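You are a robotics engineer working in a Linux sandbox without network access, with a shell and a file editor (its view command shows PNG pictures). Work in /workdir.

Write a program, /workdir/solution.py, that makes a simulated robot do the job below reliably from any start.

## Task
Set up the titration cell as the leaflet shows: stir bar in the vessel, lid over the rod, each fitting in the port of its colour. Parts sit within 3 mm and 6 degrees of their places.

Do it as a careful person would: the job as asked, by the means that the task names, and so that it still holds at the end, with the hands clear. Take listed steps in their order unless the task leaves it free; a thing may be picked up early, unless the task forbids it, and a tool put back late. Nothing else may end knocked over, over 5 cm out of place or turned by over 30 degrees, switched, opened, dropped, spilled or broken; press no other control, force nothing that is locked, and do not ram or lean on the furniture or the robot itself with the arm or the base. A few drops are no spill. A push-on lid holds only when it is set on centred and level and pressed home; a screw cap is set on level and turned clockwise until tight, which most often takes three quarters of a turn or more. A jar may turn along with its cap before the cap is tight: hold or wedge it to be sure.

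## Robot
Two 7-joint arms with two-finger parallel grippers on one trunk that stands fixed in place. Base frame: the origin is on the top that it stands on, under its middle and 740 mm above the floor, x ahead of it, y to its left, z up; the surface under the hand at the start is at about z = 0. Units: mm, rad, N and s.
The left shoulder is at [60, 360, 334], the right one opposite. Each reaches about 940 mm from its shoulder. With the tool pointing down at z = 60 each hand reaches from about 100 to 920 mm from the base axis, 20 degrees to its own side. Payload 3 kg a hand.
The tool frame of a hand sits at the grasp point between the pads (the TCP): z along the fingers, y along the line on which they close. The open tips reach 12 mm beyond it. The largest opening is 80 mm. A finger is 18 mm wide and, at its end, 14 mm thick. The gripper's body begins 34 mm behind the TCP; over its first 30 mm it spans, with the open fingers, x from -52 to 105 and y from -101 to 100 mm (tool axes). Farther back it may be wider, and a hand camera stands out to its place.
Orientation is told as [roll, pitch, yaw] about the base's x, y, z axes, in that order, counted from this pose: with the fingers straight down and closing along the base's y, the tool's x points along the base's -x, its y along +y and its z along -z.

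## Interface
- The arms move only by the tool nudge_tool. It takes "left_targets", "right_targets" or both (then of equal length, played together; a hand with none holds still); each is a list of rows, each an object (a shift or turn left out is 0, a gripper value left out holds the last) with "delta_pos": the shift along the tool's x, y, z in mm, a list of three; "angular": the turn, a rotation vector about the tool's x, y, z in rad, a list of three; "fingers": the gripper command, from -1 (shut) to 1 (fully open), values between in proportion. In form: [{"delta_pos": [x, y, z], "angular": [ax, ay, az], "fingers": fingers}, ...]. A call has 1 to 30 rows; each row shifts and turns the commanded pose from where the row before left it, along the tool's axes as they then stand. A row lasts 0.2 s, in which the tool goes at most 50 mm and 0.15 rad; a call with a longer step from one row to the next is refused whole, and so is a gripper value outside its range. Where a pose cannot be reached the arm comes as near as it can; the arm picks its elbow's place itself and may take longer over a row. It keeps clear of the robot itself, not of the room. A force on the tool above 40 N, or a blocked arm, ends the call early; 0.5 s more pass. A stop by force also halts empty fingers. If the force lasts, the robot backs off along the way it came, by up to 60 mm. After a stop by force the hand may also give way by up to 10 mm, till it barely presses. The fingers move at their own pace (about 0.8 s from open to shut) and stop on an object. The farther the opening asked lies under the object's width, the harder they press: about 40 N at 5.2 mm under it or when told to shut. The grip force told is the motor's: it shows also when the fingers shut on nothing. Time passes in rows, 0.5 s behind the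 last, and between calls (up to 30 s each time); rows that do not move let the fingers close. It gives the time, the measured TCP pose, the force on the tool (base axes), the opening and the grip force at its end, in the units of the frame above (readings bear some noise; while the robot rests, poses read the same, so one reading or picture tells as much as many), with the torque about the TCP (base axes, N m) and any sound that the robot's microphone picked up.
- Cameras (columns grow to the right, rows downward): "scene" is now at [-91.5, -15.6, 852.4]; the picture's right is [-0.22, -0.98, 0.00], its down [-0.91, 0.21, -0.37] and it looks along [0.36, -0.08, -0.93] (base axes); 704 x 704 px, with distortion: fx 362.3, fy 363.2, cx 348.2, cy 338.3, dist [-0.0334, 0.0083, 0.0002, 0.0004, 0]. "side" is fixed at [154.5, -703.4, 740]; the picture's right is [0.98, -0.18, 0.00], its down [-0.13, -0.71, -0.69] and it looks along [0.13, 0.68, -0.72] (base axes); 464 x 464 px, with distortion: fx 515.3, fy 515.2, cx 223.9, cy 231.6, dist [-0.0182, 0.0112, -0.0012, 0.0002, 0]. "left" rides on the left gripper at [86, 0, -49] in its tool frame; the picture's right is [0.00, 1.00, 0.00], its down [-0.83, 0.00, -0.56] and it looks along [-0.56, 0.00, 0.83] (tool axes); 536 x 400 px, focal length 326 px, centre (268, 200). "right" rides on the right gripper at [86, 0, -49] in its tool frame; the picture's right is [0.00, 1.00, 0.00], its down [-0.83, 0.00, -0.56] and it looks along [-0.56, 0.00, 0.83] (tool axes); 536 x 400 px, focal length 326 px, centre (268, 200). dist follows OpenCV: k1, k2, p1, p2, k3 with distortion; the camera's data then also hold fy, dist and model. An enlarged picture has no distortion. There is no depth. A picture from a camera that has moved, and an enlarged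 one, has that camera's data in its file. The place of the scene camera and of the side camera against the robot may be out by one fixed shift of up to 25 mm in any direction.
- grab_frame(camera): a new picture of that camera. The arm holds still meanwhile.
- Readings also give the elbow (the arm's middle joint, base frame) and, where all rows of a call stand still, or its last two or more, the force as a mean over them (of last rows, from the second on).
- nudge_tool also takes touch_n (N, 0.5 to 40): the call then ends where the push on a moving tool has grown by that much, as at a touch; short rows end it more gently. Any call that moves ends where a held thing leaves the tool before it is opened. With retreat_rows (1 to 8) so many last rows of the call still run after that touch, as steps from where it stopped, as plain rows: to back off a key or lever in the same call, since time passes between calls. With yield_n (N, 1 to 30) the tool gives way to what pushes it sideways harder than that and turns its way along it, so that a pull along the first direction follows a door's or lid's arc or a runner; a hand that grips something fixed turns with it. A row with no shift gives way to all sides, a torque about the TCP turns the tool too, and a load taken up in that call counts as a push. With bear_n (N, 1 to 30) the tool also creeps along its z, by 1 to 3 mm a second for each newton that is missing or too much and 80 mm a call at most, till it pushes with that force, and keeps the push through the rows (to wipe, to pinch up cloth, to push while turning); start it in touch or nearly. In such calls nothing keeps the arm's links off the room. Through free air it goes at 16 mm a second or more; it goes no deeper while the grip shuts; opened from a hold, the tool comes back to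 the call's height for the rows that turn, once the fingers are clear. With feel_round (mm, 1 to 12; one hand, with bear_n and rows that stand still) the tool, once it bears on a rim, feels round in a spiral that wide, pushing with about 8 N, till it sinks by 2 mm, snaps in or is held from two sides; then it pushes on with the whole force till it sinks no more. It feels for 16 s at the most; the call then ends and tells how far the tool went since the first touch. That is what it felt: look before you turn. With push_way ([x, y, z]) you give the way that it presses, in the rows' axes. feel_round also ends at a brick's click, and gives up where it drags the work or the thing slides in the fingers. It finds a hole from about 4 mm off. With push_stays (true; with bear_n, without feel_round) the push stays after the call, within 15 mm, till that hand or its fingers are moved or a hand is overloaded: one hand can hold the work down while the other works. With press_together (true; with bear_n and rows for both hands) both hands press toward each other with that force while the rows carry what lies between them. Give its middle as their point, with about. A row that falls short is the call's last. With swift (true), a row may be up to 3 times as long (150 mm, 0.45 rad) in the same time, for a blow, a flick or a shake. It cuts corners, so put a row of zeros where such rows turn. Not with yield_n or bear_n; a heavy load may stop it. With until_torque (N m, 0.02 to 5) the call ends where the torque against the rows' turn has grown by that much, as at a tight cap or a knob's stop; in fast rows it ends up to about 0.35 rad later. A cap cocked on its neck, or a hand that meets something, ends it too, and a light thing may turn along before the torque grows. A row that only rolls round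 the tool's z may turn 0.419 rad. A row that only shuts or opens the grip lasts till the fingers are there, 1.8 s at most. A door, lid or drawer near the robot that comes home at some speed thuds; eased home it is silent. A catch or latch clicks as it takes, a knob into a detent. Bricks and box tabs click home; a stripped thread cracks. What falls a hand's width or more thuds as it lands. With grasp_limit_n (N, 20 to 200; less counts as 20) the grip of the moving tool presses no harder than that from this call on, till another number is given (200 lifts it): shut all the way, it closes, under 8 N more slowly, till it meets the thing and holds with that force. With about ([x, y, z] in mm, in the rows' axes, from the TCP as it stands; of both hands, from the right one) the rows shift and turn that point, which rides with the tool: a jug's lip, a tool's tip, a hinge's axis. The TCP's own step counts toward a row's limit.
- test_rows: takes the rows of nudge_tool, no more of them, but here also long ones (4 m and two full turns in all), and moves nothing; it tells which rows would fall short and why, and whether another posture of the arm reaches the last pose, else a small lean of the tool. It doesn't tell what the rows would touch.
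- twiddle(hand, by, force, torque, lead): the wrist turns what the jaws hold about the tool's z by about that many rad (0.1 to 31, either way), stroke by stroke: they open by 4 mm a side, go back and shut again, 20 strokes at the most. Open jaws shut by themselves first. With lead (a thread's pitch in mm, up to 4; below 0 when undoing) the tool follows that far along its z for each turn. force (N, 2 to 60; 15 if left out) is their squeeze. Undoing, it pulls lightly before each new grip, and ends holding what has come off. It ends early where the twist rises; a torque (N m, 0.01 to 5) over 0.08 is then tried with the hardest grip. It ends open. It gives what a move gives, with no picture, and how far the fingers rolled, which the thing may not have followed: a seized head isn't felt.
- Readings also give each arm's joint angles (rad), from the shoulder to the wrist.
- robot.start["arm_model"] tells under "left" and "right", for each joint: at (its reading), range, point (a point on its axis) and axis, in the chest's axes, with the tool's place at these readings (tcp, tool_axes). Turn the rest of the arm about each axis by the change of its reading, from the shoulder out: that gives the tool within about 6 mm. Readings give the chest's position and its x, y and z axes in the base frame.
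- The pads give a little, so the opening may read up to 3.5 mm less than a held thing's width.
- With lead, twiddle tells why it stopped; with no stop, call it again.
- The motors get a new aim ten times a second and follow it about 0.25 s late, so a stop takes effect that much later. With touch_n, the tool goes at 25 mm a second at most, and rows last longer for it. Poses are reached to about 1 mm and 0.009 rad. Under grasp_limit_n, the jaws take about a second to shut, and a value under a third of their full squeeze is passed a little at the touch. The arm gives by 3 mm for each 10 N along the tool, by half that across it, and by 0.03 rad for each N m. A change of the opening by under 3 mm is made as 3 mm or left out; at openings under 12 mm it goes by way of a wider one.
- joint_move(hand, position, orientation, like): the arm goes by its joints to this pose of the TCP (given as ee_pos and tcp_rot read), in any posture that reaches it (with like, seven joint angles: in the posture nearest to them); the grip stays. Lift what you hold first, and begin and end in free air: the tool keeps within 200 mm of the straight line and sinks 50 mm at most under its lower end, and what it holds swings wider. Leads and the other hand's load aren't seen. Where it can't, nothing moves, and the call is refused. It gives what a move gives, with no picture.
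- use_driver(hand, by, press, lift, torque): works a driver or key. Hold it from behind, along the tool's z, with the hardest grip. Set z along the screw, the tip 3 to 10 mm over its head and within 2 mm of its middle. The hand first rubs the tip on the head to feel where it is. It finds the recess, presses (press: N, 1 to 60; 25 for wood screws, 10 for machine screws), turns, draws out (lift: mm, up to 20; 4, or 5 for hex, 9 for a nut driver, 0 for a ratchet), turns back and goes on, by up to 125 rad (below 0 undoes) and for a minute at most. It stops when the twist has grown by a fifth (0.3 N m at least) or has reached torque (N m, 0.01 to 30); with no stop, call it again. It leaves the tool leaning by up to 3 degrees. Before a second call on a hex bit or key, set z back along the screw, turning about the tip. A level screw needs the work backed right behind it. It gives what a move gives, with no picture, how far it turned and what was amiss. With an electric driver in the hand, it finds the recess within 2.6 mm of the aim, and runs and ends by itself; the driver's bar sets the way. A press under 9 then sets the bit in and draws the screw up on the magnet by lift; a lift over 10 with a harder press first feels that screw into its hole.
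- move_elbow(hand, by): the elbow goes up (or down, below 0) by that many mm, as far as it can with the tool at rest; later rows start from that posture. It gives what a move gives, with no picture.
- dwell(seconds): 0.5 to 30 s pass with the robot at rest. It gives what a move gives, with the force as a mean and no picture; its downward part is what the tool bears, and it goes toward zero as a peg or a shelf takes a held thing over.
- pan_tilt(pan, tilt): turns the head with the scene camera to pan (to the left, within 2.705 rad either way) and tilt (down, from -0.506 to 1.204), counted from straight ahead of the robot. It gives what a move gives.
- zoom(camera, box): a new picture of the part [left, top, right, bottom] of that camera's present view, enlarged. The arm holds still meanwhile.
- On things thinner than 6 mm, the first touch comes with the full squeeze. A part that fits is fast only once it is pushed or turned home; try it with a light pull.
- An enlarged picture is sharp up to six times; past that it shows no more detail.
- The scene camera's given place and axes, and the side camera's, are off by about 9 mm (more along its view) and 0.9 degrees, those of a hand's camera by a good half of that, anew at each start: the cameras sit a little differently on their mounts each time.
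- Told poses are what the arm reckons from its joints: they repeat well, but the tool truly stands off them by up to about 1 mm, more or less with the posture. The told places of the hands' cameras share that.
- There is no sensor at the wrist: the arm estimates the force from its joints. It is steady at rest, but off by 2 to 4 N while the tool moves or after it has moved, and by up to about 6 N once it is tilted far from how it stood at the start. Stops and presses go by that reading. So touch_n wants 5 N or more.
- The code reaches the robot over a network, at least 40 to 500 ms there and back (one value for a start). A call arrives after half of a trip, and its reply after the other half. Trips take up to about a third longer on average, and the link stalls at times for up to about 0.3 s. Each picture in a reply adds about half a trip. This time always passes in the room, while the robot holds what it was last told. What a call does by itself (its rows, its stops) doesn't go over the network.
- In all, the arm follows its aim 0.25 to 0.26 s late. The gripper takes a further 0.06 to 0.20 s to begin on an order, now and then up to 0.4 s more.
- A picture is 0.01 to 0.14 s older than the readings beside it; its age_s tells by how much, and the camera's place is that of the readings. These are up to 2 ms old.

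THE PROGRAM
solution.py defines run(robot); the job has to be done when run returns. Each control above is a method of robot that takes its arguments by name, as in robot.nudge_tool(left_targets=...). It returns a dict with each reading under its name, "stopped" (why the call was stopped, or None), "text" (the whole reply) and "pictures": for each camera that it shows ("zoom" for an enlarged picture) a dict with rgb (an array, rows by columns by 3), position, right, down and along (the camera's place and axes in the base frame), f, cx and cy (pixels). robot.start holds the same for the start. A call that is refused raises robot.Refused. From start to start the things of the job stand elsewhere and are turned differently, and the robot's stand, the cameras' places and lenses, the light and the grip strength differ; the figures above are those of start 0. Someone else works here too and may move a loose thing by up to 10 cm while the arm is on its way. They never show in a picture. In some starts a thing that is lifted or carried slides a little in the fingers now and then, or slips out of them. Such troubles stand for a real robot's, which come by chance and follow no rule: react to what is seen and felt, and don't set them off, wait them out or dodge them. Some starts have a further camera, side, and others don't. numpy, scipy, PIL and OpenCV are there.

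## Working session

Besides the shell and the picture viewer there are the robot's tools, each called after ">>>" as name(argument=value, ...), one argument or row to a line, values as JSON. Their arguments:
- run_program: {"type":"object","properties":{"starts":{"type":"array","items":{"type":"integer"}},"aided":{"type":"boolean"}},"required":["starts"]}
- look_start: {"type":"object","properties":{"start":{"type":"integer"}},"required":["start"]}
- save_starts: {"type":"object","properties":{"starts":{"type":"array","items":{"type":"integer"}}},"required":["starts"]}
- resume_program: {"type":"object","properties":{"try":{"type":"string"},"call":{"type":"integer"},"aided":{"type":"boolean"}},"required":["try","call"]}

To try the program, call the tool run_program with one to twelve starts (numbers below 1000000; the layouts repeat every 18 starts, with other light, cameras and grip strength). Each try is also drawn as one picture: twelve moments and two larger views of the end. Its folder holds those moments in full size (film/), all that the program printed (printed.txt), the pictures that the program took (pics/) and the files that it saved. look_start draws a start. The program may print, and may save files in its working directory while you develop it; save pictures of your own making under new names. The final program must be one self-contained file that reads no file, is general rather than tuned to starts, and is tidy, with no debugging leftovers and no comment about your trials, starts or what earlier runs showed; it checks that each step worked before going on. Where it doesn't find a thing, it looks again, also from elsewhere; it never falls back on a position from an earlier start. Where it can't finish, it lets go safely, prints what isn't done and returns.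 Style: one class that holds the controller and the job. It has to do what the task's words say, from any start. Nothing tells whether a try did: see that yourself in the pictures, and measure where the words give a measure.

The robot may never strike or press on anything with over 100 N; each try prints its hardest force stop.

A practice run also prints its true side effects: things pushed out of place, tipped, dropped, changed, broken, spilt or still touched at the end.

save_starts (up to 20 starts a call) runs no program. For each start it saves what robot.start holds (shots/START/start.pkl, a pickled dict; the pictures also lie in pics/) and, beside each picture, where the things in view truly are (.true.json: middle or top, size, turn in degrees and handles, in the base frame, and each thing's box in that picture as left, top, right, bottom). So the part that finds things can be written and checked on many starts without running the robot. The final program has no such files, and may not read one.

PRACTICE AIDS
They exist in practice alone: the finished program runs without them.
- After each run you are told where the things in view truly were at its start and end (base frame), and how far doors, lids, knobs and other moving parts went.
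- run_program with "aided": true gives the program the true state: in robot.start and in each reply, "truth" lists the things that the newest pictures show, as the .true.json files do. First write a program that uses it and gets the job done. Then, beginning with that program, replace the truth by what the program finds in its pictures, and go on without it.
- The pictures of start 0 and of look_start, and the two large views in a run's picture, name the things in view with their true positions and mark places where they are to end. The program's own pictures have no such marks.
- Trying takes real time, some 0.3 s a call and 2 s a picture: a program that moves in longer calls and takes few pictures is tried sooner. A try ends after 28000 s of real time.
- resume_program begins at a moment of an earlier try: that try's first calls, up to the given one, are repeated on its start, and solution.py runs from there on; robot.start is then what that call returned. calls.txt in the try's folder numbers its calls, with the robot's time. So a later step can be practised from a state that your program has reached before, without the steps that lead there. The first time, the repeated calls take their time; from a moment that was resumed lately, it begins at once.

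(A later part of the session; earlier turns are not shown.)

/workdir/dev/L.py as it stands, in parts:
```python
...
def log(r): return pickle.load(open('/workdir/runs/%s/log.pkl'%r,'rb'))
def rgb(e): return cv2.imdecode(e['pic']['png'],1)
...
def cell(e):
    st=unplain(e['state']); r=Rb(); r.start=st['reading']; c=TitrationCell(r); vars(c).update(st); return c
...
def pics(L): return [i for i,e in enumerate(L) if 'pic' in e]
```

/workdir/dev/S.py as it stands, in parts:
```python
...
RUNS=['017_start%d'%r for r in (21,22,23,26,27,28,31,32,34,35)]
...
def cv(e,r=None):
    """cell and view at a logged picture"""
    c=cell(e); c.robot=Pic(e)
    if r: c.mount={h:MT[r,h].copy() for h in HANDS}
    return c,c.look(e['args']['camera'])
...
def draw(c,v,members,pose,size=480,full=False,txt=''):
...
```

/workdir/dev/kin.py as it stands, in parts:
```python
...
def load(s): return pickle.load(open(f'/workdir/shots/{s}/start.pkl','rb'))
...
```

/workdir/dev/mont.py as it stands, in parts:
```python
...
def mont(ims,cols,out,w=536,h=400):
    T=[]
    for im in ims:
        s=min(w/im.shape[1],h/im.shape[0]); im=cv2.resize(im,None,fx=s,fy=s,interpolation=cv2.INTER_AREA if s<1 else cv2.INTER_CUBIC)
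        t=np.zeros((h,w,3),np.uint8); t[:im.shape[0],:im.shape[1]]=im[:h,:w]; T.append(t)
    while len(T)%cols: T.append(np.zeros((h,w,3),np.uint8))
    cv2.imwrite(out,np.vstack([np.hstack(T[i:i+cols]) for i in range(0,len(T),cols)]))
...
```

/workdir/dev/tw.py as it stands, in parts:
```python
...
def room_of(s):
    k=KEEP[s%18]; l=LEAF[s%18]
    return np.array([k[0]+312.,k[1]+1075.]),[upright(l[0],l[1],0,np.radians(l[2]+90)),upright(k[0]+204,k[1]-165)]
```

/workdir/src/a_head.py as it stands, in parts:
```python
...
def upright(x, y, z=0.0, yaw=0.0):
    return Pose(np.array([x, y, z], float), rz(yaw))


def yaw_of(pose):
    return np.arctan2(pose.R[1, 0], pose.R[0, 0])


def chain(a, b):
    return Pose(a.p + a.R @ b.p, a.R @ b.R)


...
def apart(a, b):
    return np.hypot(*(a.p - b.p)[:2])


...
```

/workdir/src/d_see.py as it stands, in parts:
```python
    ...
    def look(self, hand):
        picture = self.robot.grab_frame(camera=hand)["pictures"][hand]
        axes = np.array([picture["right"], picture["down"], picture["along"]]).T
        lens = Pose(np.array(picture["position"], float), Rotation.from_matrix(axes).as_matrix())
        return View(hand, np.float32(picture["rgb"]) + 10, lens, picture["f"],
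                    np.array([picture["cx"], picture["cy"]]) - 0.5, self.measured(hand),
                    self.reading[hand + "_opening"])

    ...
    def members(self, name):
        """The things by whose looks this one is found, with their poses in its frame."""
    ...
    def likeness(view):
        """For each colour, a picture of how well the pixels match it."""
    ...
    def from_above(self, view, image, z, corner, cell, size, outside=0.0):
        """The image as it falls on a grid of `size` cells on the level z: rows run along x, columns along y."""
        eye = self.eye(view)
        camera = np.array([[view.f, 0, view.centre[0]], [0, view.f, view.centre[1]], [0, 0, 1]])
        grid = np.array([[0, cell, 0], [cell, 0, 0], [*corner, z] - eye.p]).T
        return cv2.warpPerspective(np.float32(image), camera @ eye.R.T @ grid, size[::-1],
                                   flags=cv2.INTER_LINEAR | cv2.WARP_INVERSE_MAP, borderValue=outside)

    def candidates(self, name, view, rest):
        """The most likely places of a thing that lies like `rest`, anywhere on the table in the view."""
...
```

```bash
cd /workdir && cat dev/L.py dev/S.py dev/s6.py dev/s6r.py dev/s5.py dev/s3.py dev/s4.py dev/s1.py dev/s1r.py dev/v1.py dev/tr.py; ls runs; ls runs/017_start21 runs/017_start21/pics | head -40
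```

```text
import sys,time,pickle,glob,os; sys.path.insert(0,'/workdir/dev')
_f=['src/a_head.py','src/b_motion.py','src/c_plan.py']+(['src/d_see.py'] if os.path.exists('/workdir/src/d_see.py') else [])+['src/e_job.py','dev/tw.py']
exec(compile(''.join(open('/workdir/'+f).read() for f in _f),'sol','exec'))
from mont import mont
np.set_printoptions(precision=2,suppress=True,linewidth=200)
def unplain(x):
    if isinstance(x,tuple) and len(x)==3 and isinstance(x[0],str) and x[0]=='NT': return globals()[x[1]](*[unplain(v) for v in x[2]])
    if isinstance(x,dict): return {k:unplain(v) for k,v in x.items()}
    if isinstance(x,list): return [unplain(v) for v in x]
    return x
def log(r): return pickle.load(open('/workdir/runs/%s/log.pkl'%r,'rb'))
def rgb(e): return cv2.imdecode(e['pic']['png'],1)
class Rb: pass
def cell(e):
    st=unplain(e['state']); r=Rb(); r.start=st['reading']; c=TitrationCell(r); vars(c).update(st); return c
def sheet(L,idx,out='a',cols=3,w=536,h=400):
    ims=[]
    for i in idx:
        im=rgb(L[i])[...,::-1].copy(); cv2.putText(im,'%d %s'%(i,'<'.join(L[i]['stack'][1:4])),(5,18),0,.5,(0,255,255),1); ims.append(im)
    mont(ims,cols,'/workdir/v/%s.png'%out,w,h)
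def pics(L): return [i for i,e in enumerate(L) if 'pic' in e]
from L import *
RUNS=['017_start%d'%r for r in (21,22,23,26,27,28,31,32,34,35)]
MT=pickle.load(open('/workdir/dev/mounts.pkl','rb'))
def truth(e): return {tname(t):t for t in e['reply']['truth']}
class Pic:
    def __init__(s,e): s.e=e
    def grab_frame(s,camera): return {'pictures':{camera:dict(s.e['pic'],rgb=rgb(s.e))}}
def cv(e,r=None):
    """cell and view at a logged picture"""
    c=cell(e); c.robot=Pic(e)
    if r: c.mount={h:MT[r,h].copy() for h in HANDS}
    return c,c.look(e['args']['camera'])
def err(p,t,sym=1):
    q=tpose(t); a=(yaw_of(p)-yaw_of(q)+np.pi/sym)%(2*np.pi/sym)-np.pi/sym
    return np.r_[p.p-q.p,np.degrees(a)]
SYM={'vessel':1000,'stir bar':2,'leaflet':2}
def draw(c,v,members,pose,size=480,full=False,txt=''):
    sub=[(MODELS[n],chain(pose,p)) for n,p in members.items()]
    at,n,d,ci,co=c.outline(v,sub,c.surroundings(v,members))
    s=c.edges(v,at,n,TONES[co]-TONES[ci],3) if len(at) else []
    lo,hi=(at.min(0)-15,at.max(0)+15) if len(at) and not full else (np.zeros(2),np.array([536,400])); k=size/max(hi-lo)
    o=cv2.warpAffine(np.uint8(v.rgb[...,::-1]-10),np.array([[k,0,-k*lo[0]],[0,k,-k*lo[1]]]),(size,size),flags=cv2.INTER_CUBIC)
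    for p,a in zip(at,s): cv2.circle(o,tuple(np.int32(np.round((p-lo)*k))),1,(0,255,0) if abs(a)<1.2 else (0,0,255),-1)
    cv2.putText(o,txt,(3,14),0,.45,(0,255,255),1); return o
from S import *
cv2.setNumThreads(1); out=[]
for r in RUNS[int(sys.argv[1])::2]:
    L=log(r)
    for i in pics(L):
        e=L[i]; c,v=cv(e,r); ld=c.load[v.hand]
        if not ld: continue
        T=truth(e); p=chain(v.tool,ld.pose)
        f=c.fit([v],c.members(ld.name),p,(2,.7,2,.01,.08,.03),(16,10,6,3,3),pivot=v.tool)
        d=chain(inverse(v.tool),chain(f.pose,inverse(ld.pose))); t=T.get(ld.name)
        foot=np.array([0,0,-PARTS[ld.name].depth*(ld.name in FITTINGS)])
        tilt=np.degrees(np.arccos(f.pose.R[2,2]))
        out.append((r,i,ld.name,f.support,np.r_[d.p,np.degrees(turn_of(d.R))],f.pose.p+f.pose.R@foot-p.p-p.R@foot,tilt,t and t['tilt'],round(np.degrees(np.arcsin(v.tool.R[2,0])))))
pickle.dump(out,open('s6_%s.pkl'%sys.argv[1],'wb'))
from S import *
np.set_printoptions(precision=1)
O=pickle.load(open('s6_0.pkl','rb'))+pickle.load(open('s6_1.pkl','rb'))
for n in PARTS:
    o=[x for x in O if x[2]==n]; E=np.array([x[4] for x in o]); F=np.array([x[5] for x in o])
    print(n,len(o),'sup',np.percentile([x[3]*10 for x in o],[0,10,50]),'med',np.median(E,0),'mad',np.median(np.abs(E-np.median(E,0)),0)*1.5,'foot',np.percentile(np.hypot(*F.T[:2]),[50,90]))
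    for x in o:
        if x[3]<.55 or np.abs(x[4]).max()>3: print('     ',x[0][-2:],x[1],'%.2f'%x[3],x[4],'tilt %.0f'%x[6],x[7],'tool',x[8])
from S import *
ims=[]
for r,i,n in eval(sys.argv[1]):
    r='017_start%d'%r; e=log(r)[i]; c,v=cv(e,r); T=truth(e); t=tpose(T[n])
    if n=='stand' and 'lid' in c.done: t=raised(tpose(T['lid']),-102)
    f=c.fit([v],c.members(n),t,(10,10,.5,.003,.003,.2),(12,8,5,3,3)); ims.append(draw(c,v,c.members(n),f.pose,txt='%s %d %.2f'%(r,i,f.support)))
mont(ims,4,'../v/a.png',480,480)
from S import *
cv2.setNumThreads(1); out=[]; rs=np.random.default_rng(0)
for r in RUNS[int(sys.argv[1])::2]:
    L=log(r)
    for i in pics(L):
        e=L[i]; st=e['stack']
        if st[1]!='close_in': continue
        c,v=cv(e,r); T=truth(e); cur=[n for n in PARTS if n not in c.done][0]
        if st[2]=='take': n='holder' if cur in FITTINGS else cur; p=c.whereabouts(cur).p+PARTS[cur].tips*UP
        else:
            n='stand'; p=c.seat(cur).p
            if np.hypot(*(c.measured(v.hand).p-p)[:2])>40: continue
        if n not in T or not c.shows(v,p): continue
        t=tpose(T[n])
        if n=='stand' and 'lid' in c.done: t=raised(tpose(T['lid']),-102)
        t=Pose(t.p+MT[r,v.hand,'b'][:3],t.R)
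        for kind,d,a in (('near',2,.02),('far',rs.uniform(20,70),.4)):
            an=rs.uniform(0,6.3); g=chain(t,upright(d*np.cos(an),d*np.sin(an),0,rs.uniform(-a,a)))
            f=c.fit([v],c.members(n),g,(3,3,.5,.002,.002,.05),(12,8,5,3,3))
            q=chain(inverse(t),f.pose); out.append((r,i,n+('+lid' if n=='stand' and 'lid' in c.done else ''),cur,kind,f.support,np.r_[f.pose.p-t.p,np.degrees(yaw_of(q))*(n!='vessel')]))
        if n=='holder':
            f=c.fit([v],{cur:upright(0,0)},c.slot(cur),(2,2,.3,.01,.01,0),(5,3,3)); out.append((r,i,'fitting',cur,'near',f.support,np.r_[f.pose.p-tpose(T[cur]).p-MT[r,v.hand,'b'][:3],0]))
            gone=[x for x in c.done if x in FITTINGS and c.shows(v,c.slot(x).p)]
            for x in gone[:1]:
                f=c.fit([v],{x:upright(0,0)},c.slot(x),(2,2,.3,.01,.01,0),(5,3,3)); out.append((r,i,'fitting',x,'far',f.support,np.full(4,99)))
pickle.dump(out,open('s3_%s.pkl'%sys.argv[1],'wb'))
from S import *
out={}
for r in RUNS:
    L=log(r)
    for h in HANDS:
        E=[L[i] for i in pics(L) if L[i]['stack'][1]=='calibrate' and L[i]['args']['camera']==h]
        if not E: print(r,h,'none'); out[r,h]=MT[r,h]; out[r,h,'b']=np.zeros(4); continue
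        V=[cv(e)[1] for e in E]; c=cv(E[0])[0]; t=tpose(truth(E[0])['stand'])
        f=c.fit(V,c.members('stand'),chain(t,upright(4,-3,0,.02)),(10,10,.3,.001,.001,.1),(24,16,10,6,3,2),mount_slack=(6,6,8,.01,.01,.01))
        out[r,h]=c.mount[h]; out[r,h,'b']=err(f.pose,truth(E[0])['stand']); print(r[-2:],h[0],len(V),'%.2f'%f.support,err(f.pose,truth(E[0])['stand']),c.mount[h]*[1,1,1,1e3,1e3,1e3],(c.mount[h]-MT[r,h])*[1,1,1,1e3,1e3,1e3])
pickle.dump(out,open('mounts.pkl','wb'))
from S import *
cv2.setNumThreads(1)
out=[]
for r in RUNS[int(sys.argv[1])::2]:
    L=log(r); E=[(i,L[i]) for i in pics(L) if 'sweep' in L[i]['stack'] and 'survey' in L[i]['stack']]
    T={}
    for i in pics(L)[:22][::-1]: T.update(truth(L[i]))
    for i,e in E:
        c,v=cv(e)
        for n in THINGS:
            t0=time.time(); C=c.candidates(n,v,upright(0,0,5*(n=='stir bar'))); t1=time.time()
            for k,m in enumerate(C[:4]):
                f=c.fit([v],c.members(n),m.pose,(10,10,3,.01,.01,.2))
                er=err(f.pose,T[n],SYM.get(n,1)) if n in T else np.full(4,999.)
                out.append((r,i,n,k,m.support,f.support,er,t1-t0))
pickle.dump(out,open('s1_%s.pkl'%sys.argv[1],'wb'))
from S import *
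O=pickle.load(open('s1_0.pkl','rb'))+pickle.load(open('s1_1.pkl','rb'))
for n in THINGS:
    o=[x for x in O if x[2]==n]; good=lambda x:np.hypot(*x[6][:2])<25 and abs(x[6][3])<12
    print(n,'time %.2f'%np.mean([x[7] for x in o]))
    print('  true best per run',[ '%.2f/%.2f'%max([(x[5],x[4]) for x in o if x[0]==r and good(x)],default=(0,0)) for r in RUNS])
    print('  true all',np.percentile([x[5] for x in o if good(x)],[5,25,50,75]),np.percentile([x[4] for x in o if good(x)],[5,25,50,75]))
    print('  false',[('%.2f/%.2f'%(x[5],x[4]),x[0][-2:],x[1],int(np.hypot(*x[6][:2])),int(x[6][3])) for x in sorted([x for x in o if not good(x)],key=lambda x:-x[5])[:6]])
    print('  rank of true',np.bincount([x[3] for x in o if good(x) and x[5]>.6]))
from L import *
L=log(sys.argv[1]); P=pics(L); a,b=int(sys.argv[2]),int(sys.argv[3])
print(len(P),[(k,i,'<'.join(L[i]['stack'][2:4])) for k,i in enumerate(P)][a:b])
sheet(L,P[a:b],cols=int(sys.argv[4]) if len(sys.argv)>4 else 4,w=402,h=300)
from L import *
L=log(sys.argv[1]); a,b=int(sys.argv[2]),int(sys.argv[3]); name=sys.argv[4] if len(sys.argv)>4 else 'zzz'
for i,e in list(enumerate(L))[a:b]:
    r=e.get('reply',{}); t=[t for t in r.get('truth',None) or [] if name in t['name']]
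    h=e['args'].get('hand') or e['args'].get('camera') or ('left' if 'left_targets' in e['args'] else 'right')
    f=lambda k,d=0:' '.join('%.*f'%(d,v) for v in np.atleast_1d(r[h+k])) if h+k in r else ''
    print(i,e['call'][:4],h[0],'<'.join(e['stack'][1:3]),e.get('t'),'|',f('_ee_pos',1),'|',f('_tcp_rot',2),'|',f('_opening',1),'F',f('_ft_force'),[('%d %d %d'%tuple(x['centre']),x['yaw'],x['tilt']) for x in t] or '',(r.get('stopped') or '')[:70], e.get('refused',''),r.get('sound',''))
002_start0
004_start0
005_start0
006_start7
007_start4
008_start11
009_start11
010_start11
011_start11
012_start9
013_start0
013_start14
014_start0
014_start18
015_start14
015_start16
015_start18
015_start3
015_start36
015_start4
015_start7
015_start8
016_start13
016_start31
017_start21
017_start22
017_start23
017_start26
017_start27
017_start28
017_start31
017_start32
017_start34
017_start35
runs/017_start21:
calls.txt
film
film.png
log.pkl
pics
printed.txt
solution.py

runs/017_start21/pics:
000_left.json
000_left.png
000_right.json
000_right.png
000_scene.json
000_scene.png
000_side.json
000_side.png
004_left.json
004_left.png
005_right.json
005_right.png
010_right.json
010_right.png
013_right.json
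013_right.png
017_left.json
017_left.png
020_left.json
020_left.png
025_left.json
025_left.png
029_left.json
029_left.png
033_left.json
033_left.png
036_left.json
036_left.png
040_left.json
040_left.png
```

View /workdir/start0/pics/000_scene.png

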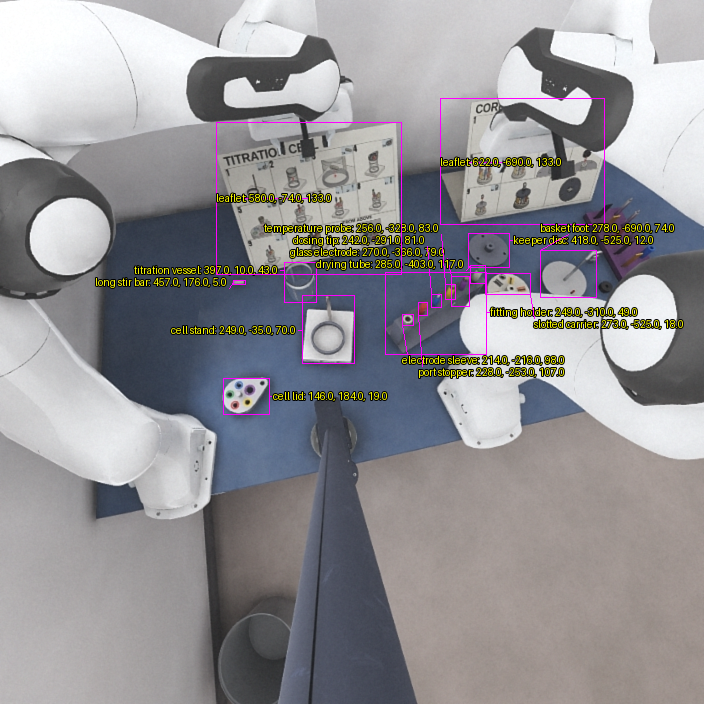

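```bash
cd /workdir/dev && cat > u1.py <<'EOF'
from S import *
ims=[]
for r in RUNS[:6]:
    L=log(r); P=pics(L)[:2]
    for i in P:
        im=rgb(L[i])[...,::-1].copy(); cv2.putText(im,'%s %d'%(r,i),(5,18),0,.5,(0,255,255),1); ims.append(im)
    print(r,[ (L[i]['pic']['position'],L[i]['pic']['along']) for i in P])
mont(ims,4,'../v/a.png',402,300)
EOF
OMP_NUM_THREADS=1 python3 u1.py
```

```text
017_start21 [(array([264. , 359.9, 809. ]), array([ 0.38, -0.  , -0.93])), (array([ 265.3, -360.3,  807.2]), array([ 0.38,  0.  , -0.92]))]
017_start22 [(array([264.1, 360.1, 808.9]), array([ 0.38,  0.  , -0.93])), (array([ 264.6, -361. ,  807.9]), array([ 0.38,  0.  , -0.92]))]
017_start23 [(array([264.2, 360.1, 808.7]), array([ 0.38,  0.  , -0.93])), (array([ 263.7, -362. ,  807.3]), array([ 0.38,  0.  , -0.93]))]
017_start26 [(array([264.1, 359.7, 808.6]), array([ 0.38,  0.  , -0.93])), (array([ 264.9, -359.1,  807.7]), array([ 0.38, -0.  , -0.92]))]
017_start27 [(array([264.3, 359.3, 809. ]), array([ 0.38,  0.  , -0.93])), (array([ 264.7, -359.1,  807.8]), array([ 0.38, -0.  , -0.92]))]
017_start28 [(array([264.4, 360.5, 808.6]), array([ 0.38, -0.  , -0.93])), (array([ 265.5, -359.9,  808. ]), array([ 0.38,  0.  , -0.93]))]
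```

View /workdir/v/a.png

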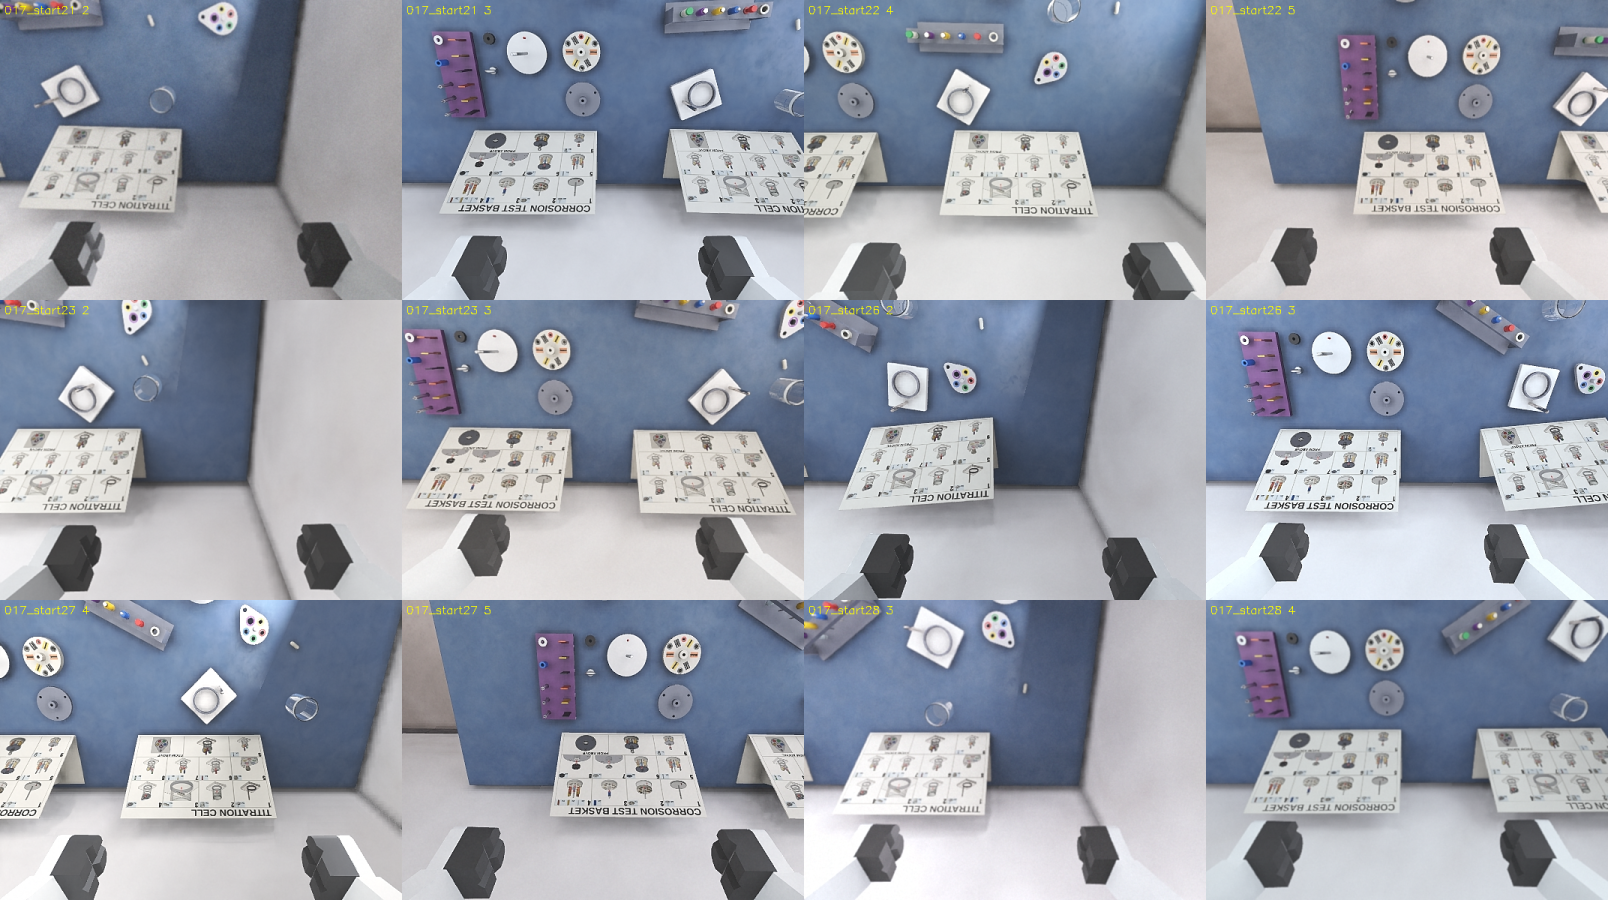

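```bash
cd /workdir/dev && cat > u2.py <<'EOF'
from S import *
import glob
cv2.setNumThreads(1)
def table_map(self, view):
    return self.from_above(view, self.likeness(view)[0], 0, (0, -900), 4, (300, 550))
ims=[]
for r in RUNS+['015_start%d'%k for k in (14,16,18,3,7,8)]:
    L=log(r); P=pics(L)[:2]; s=int(r.split('start')[1]); W,LF=room_of(s)
    V=[cv(L[i])[1] for i in P]; c=cv(L[P[0]])[0]
    tm=np.max([table_map(c,v) for v in V],0)
    t=cv2.morphologyEx(np.uint8(tm>.35),cv2.MORPH_OPEN,np.ones((7,7)))
    i,j=np.nonzero(t); c.walls=np.array([4*i.max(),4*j.max()-900.])
    print(r,c.walls-W)
    ims.append(np.uint8(np.dstack([tm*255,tm*255,t*255])))
    for v in V:
        t0=time.time(); C=c.candidates('leaflet',v,upright(0,0)); t1=time.time()-t0
        for m in C[:3]:
            f=c.fit([v],c.members('leaflet'),m.pose,(15,15,1,.002,.002,.1),(10,6,3))
            g=min(LF,key=lambda l:apart(l,m.pose))
            e=lambda p:np.r_[p.p[:2]-g.p[:2],np.degrees(yaw_of(p)-yaw_of(g))].round()
            if m.support>.25: print('   ',v.hand[0],'%.2f'%m.support,e(m.pose),'fit %.2f'%f.support,e(f.pose),'%.1fs'%t1)
mont(ims,4,'../v/a.png',440,240)
EOF
OMP_NUM_THREADS=1 python3 u2.py
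```

```text
017_start21 [  2. -14.]
    l 0.87 [-14.   8.   2.] fit 0.47 [-10.   2.   0.] 0.6s
    l 0.69 [-266.   14.   32.] fit 0.10 [-260.   -6.   30.] 0.6s
    l 0.68 [-368.  -64. -138.] fit 0.09 [-374.  -76. -140.] 0.6s
    r 0.88 [-6. 10.  0.] fit 0.55 [-0. -0. -0.] 0.6s
    r 0.83 [ -2. -10.   2.] fit 0.59 [ 2. -0.  0.] 0.6s
    r 0.67 [-168.   22.  -56.] fit 0.10 [-164.   20.  -56.] 0.6s
017_start22 [10. -2.]
    l 0.88 [-3. -2.  1.] fit 0.40 [ 3.  6. -0.] 0.7s
    l 0.73 [-189.  -20.   23.] fit 0.09 [-183.  -24.   21.] 0.7s
    l 0.72 [-114.  328.  -12.] fit 0.09 [-109.  319.  -17.] 0.7s
    r 0.90 [  0. -14.   0.] fit 0.46 [ 7. -2. -0.] 0.7s
    r 0.71 [-114.  304.  -10.] fit 0.08 [-115.  299.  -13.] 0.7s
    r 0.68 [-270.  328.  170.] fit 0.14 [-275.  324.  173.] 0.7s
017_start23 [  6. -18.]
    l 0.87 [-18.   4.   0.] fit 0.54 [-10.  -5.   0.] 1.0s
    l 0.60 [-234.  -86. -154.] fit 0.10 [-212. -104. -152.] 1.0s
    l 0.53 [-390.   70. -132.] fit 0.09 [-397.   92. -129.] 1.0s
    r 0.92 [-18.  20.   0.] fit 0.52 [-11.   6.  -1.] 0.9s
    r 0.89 [-12.  -8.   0.] fit 0.49 [-3.  4. -1.] 0.9s
    r 0.66 [-180.   50.  -60.] fit 0.08 [-183.   49.  -62.] 0.9s
017_start26 [ 6. -6.]
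    l 0.86 [-7. 12. -2.] fit 0.44 [-4.  3. -1.] 0.9s
    l 0.66 [-235.  -66. -158.] fit 0.08 [-222.  -74. -154.] 0.9s
    l 0.65 [ -67. -102.   50.] fit 0.24 [-84. -93.  51.] 0.9s
    r 0.91 [-12.  10.   0.] fit 0.53 [-4. -3. -1.] 0.9s
    r 0.69 [ -1. -24.  -2.] fit 0.67 [ 3. -7. -1.] 0.9s
    r 0.67 [-174.   22.  -56.] fit 0.07 [-167.   21.  -57.] 0.9s
017_start27 [18. -2.]
    l 0.84 [ 6. 12.  0.] fit 0.48 [12.  6.  0.] 0.7s
    l 0.68 [-480. -294. -174.] fit 0.10 [-481. -290. -175.] 0.7s
    l 0.68 [-312. -282.    6.] fit 0.07 [-319. -281.    6.] 0.7s
    r 0.88 [ 0. -2.  0.] fit 0.51 [ 9.  1. -0.] 0.7s
    r 0.65 [-264. -152. -128.] fit 0.03 [-254. -159. -120.] 0.7s
    r 0.63 [-264.  154.  128.] fit 0.10 [-272.  159.  130.] 0.7s
017_start28 [  6. -18.]
    l 0.88 [-4. 10.  0.] fit 0.45 [ 1. -0. -0.] 0.7s
    l 0.62 [-280.  -68.    6.] fit 0.05 [-291.  -92.   -2.] 0.7s
    l 0.62 [-448.  -80. -172.] fit 0.12 [-438.  -84. -176.] 0.7s
    r 0.91 [-12.  10.   0.] fit 0.52 [-3.  0.  1.] 0.7s
    r 0.75 [ -4. -14.   4.] fit 0.59 [-7. -0.  0.] 0.7s
    r 0.67 [-478.  -86.  168.] fit 0.10 [-476.  -79.  167.] 0.7s
017_start31 [ 18. -16.]
    l 0.85 [13.  3. -1.] fit 0.45 [10. -2. -0.] 0.6s
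    l 0.66 [ -29. -123.   51.] fit 0.21 [ -31. -134.   54.] 0.6s
    l 0.62 [-143.   57.   -1.] fit 0.11 [-148.   48.    2.] 0.6s
    r 0.92 [ 0. 12.  0.] fit 0.52 [ 6.  2. -0.] 0.6s
    r 0.81 [13. -3.  1.] fit 0.63 [14.  2. -1.] 0.6s
    r 0.66 [-383. -177.  149.] fit 0.10 [-384. -169.  147.] 0.6s
017_start32 [ 10. -26.]
    l 0.91 [-6.  2.  0.] fit 0.54 [ 2. -7. -0.] 0.6s
    l 0.62 [-318.  170.  122.] fit 0.10 [-314.  173.  124.] 0.6s
    l 0.62 [-372.  -16.  162.] fit 0.07 [-374.  -14.  162.] 0.6s
    r 0.91 [0. 6. 0.] fit 0.45 [3. 1. 0.] 0.6s
    r 0.68 [-264.  150.  128.] fit 0.04 [-277.  159.  133.] 0.6s
    r 0.67 [-174.   42.  -60.] fit 0.13 [-181.   44.  -62.] 0.6s
017_start34 [  4. -12.]
    l 0.68 [ 2. 22.  2.] fit 0.59 [0. 1. 0.] 0.5s
    l 0.67 [-118.  142.  -94.] fit 0.15 [-115.  131.  -92.] 0.5s
    l 0.62 [-100.  292.   92.] fit 0.12 [-87. 310. 102.] 0.5s
    r 0.90 [-10.   0.   0.] fit 0.45 [-5. -5.  0.] 0.5s
    r 0.88 [-10.  -8.   0.] fit 0.46 [-6. -7.  1.] 0.5s
    r 0.66 [-232. -104. -134.] fit 0.06 [-236. -103. -132.] 0.5s
017_start35 [ 10. -26.]
    l 0.90 [ 2. -7. -2.] fit 0.45 [  4. -12.   0.] 0.5s
    l 0.65 [-142.  -61.    0.] fit 0.18 [-139.  -74.    4.] 0.5s
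    l 0.64 [-298.  149.  124.] fit 0.08 [-297.  153.  127.] 0.5s
    r 0.91 [ 0. 10.  0.] fit 0.55 [ 5.  2. -0.] 0.5s
    r 0.86 [ 2. -7.  0.] fit 0.61 [ 9.  3. -0.] 0.5s
    r 0.65 [-258.  166.  124.] fit 0.07 [-267.  171.  125.] 0.5s
015_start14 [  6. -30.]
    l 0.91 [ 0. -4.  0.] fit 0.49 [  3. -10.  -0.] 0.6s
    l 0.65 [-318.  164.  122.] fit 0.09 [-317.  169.  126.] 0.6s
    l 0.63 [-228.   20.  -60.] fit 0.06 [-222.   28.  -57.] 0.6s
    r 0.91 [ 0. 18.  0.] fit 0.48 [5. 9. 0.] 0.6s
    r 0.69 [-174.   48.  -60.] fit 0.12 [-177.   53.  -61.] 0.6s
    r 0.68 [-246. -268.   10.] fit 0.21 [-241. -294.   15.] 0.6s
015_start16 [  8. -16.]
    l 0.65 [-112.  136.  -94.] fit 0.16 [-109.  125.  -91.] 0.5s
    l 0.62 [ 8. 22.  4.] fit 0.58 [ 3. -3.  0.] 0.5s
    l 0.61 [-94. 286.  92.] fit 0.11 [-85. 307. 102.] 0.5s
    r 0.88 [ 2. 24.  0.] fit 0.50 [ 5. 11. -0.] 0.6s
    r 0.87 [ 2. -2.  0.] fit 0.43 [6. 7. 0.] 0.6s
    r 0.64 [-190. -206.   -8.] fit 0.08 [-198. -201.   -9.] 0.6sTraceback (most recent call last):
  File "/workdir/dev/u2.py", line 8, in <module>
    L=log(r); P=pics(L)[:2]; s=int(r.split('start')[1]); W,LF=room_of(s)
  File "/workdir/dev/L.py", line 11, in log
    def log(r): return pickle.load(open('/workdir/runs/%s/log.pkl'%r,'rb'))
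                                   ~~~~^^^^^^^^^^^^^^^^^^^^^^^^^^^^^^^^^^^
FileNotFoundError: [Errno 2] No such file or directory: '/workdir/runs/015_start18/log.pkl'
```

View /workdir/v/a.png

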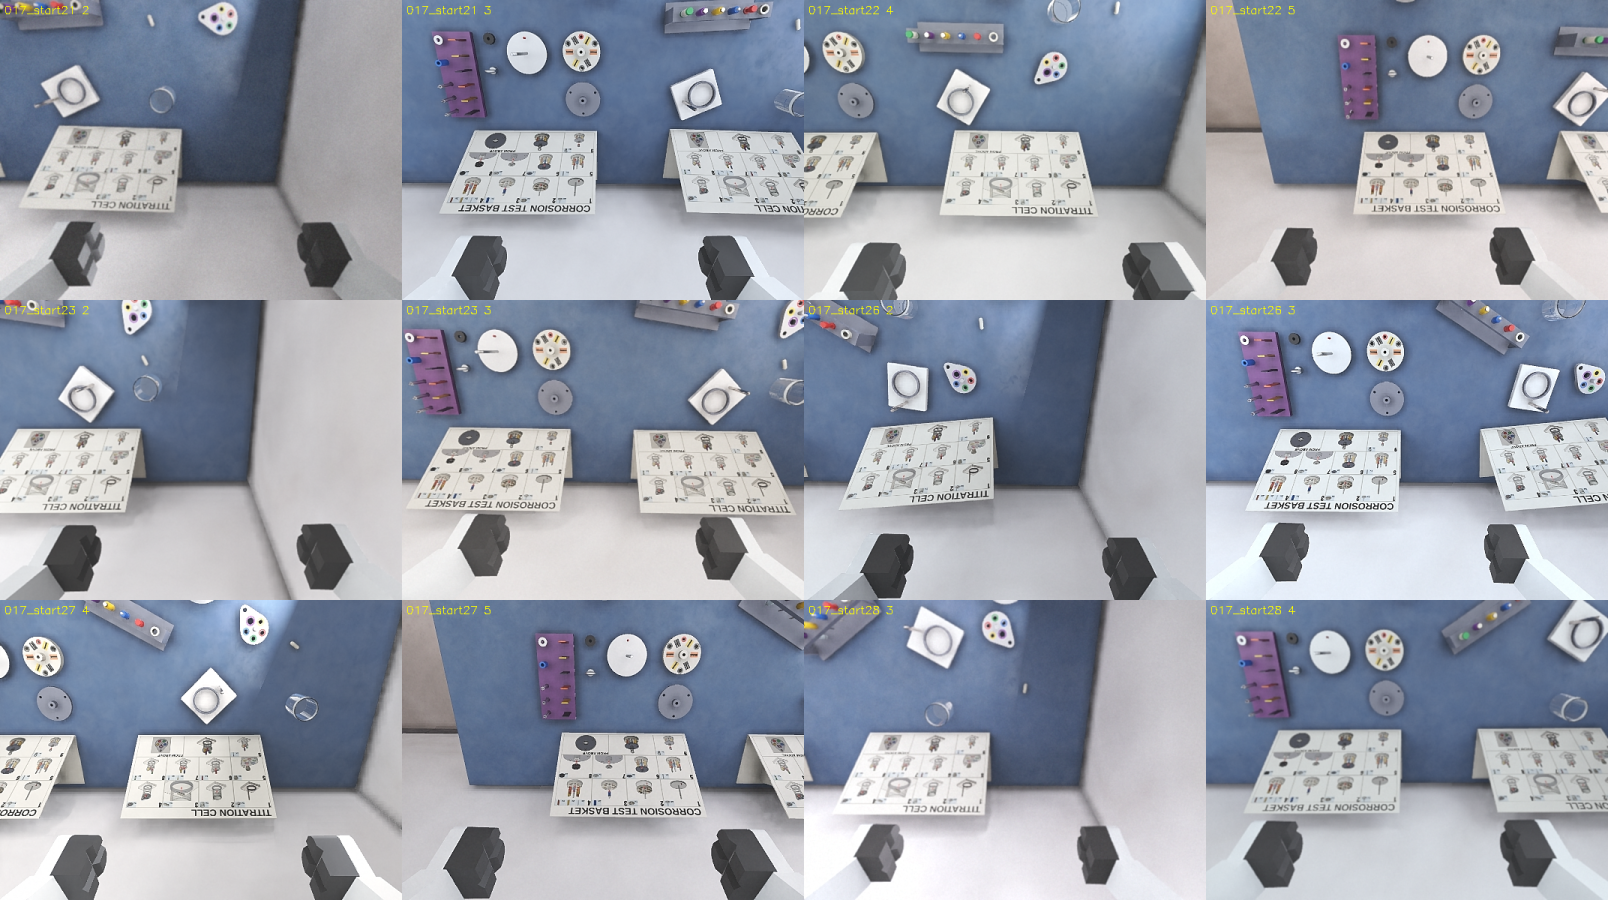

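```bash
cd /workdir/dev && cat > u3.py <<'EOF'
from S import *
ims=[]
names=eval(sys.argv[1])
for n in names:
  for r in eval(sys.argv[2]):
    r='017_start%d'%r; L=log(r)
    I=[i for i in pics(L) if any(l and l.name==n for l in cell(L[i]).load.values())]
    i=I[-1]; c,v=cv(L[i],r); p=chain(v.tool,c.load[v.hand].pose)
    ims.append(draw(c,v,c.members(n),p,size=400,txt='%s %d %s'%(r[-2:],i,n)))
mont(ims,4,'../v/a.png',400,400)
EOF
OMP_NUM_THREADS=1 python3 u3.py "['sleeve','temperature probe','dosing tip','electrode']" "[21,22,26,31]"
```

```text
(no output)
```

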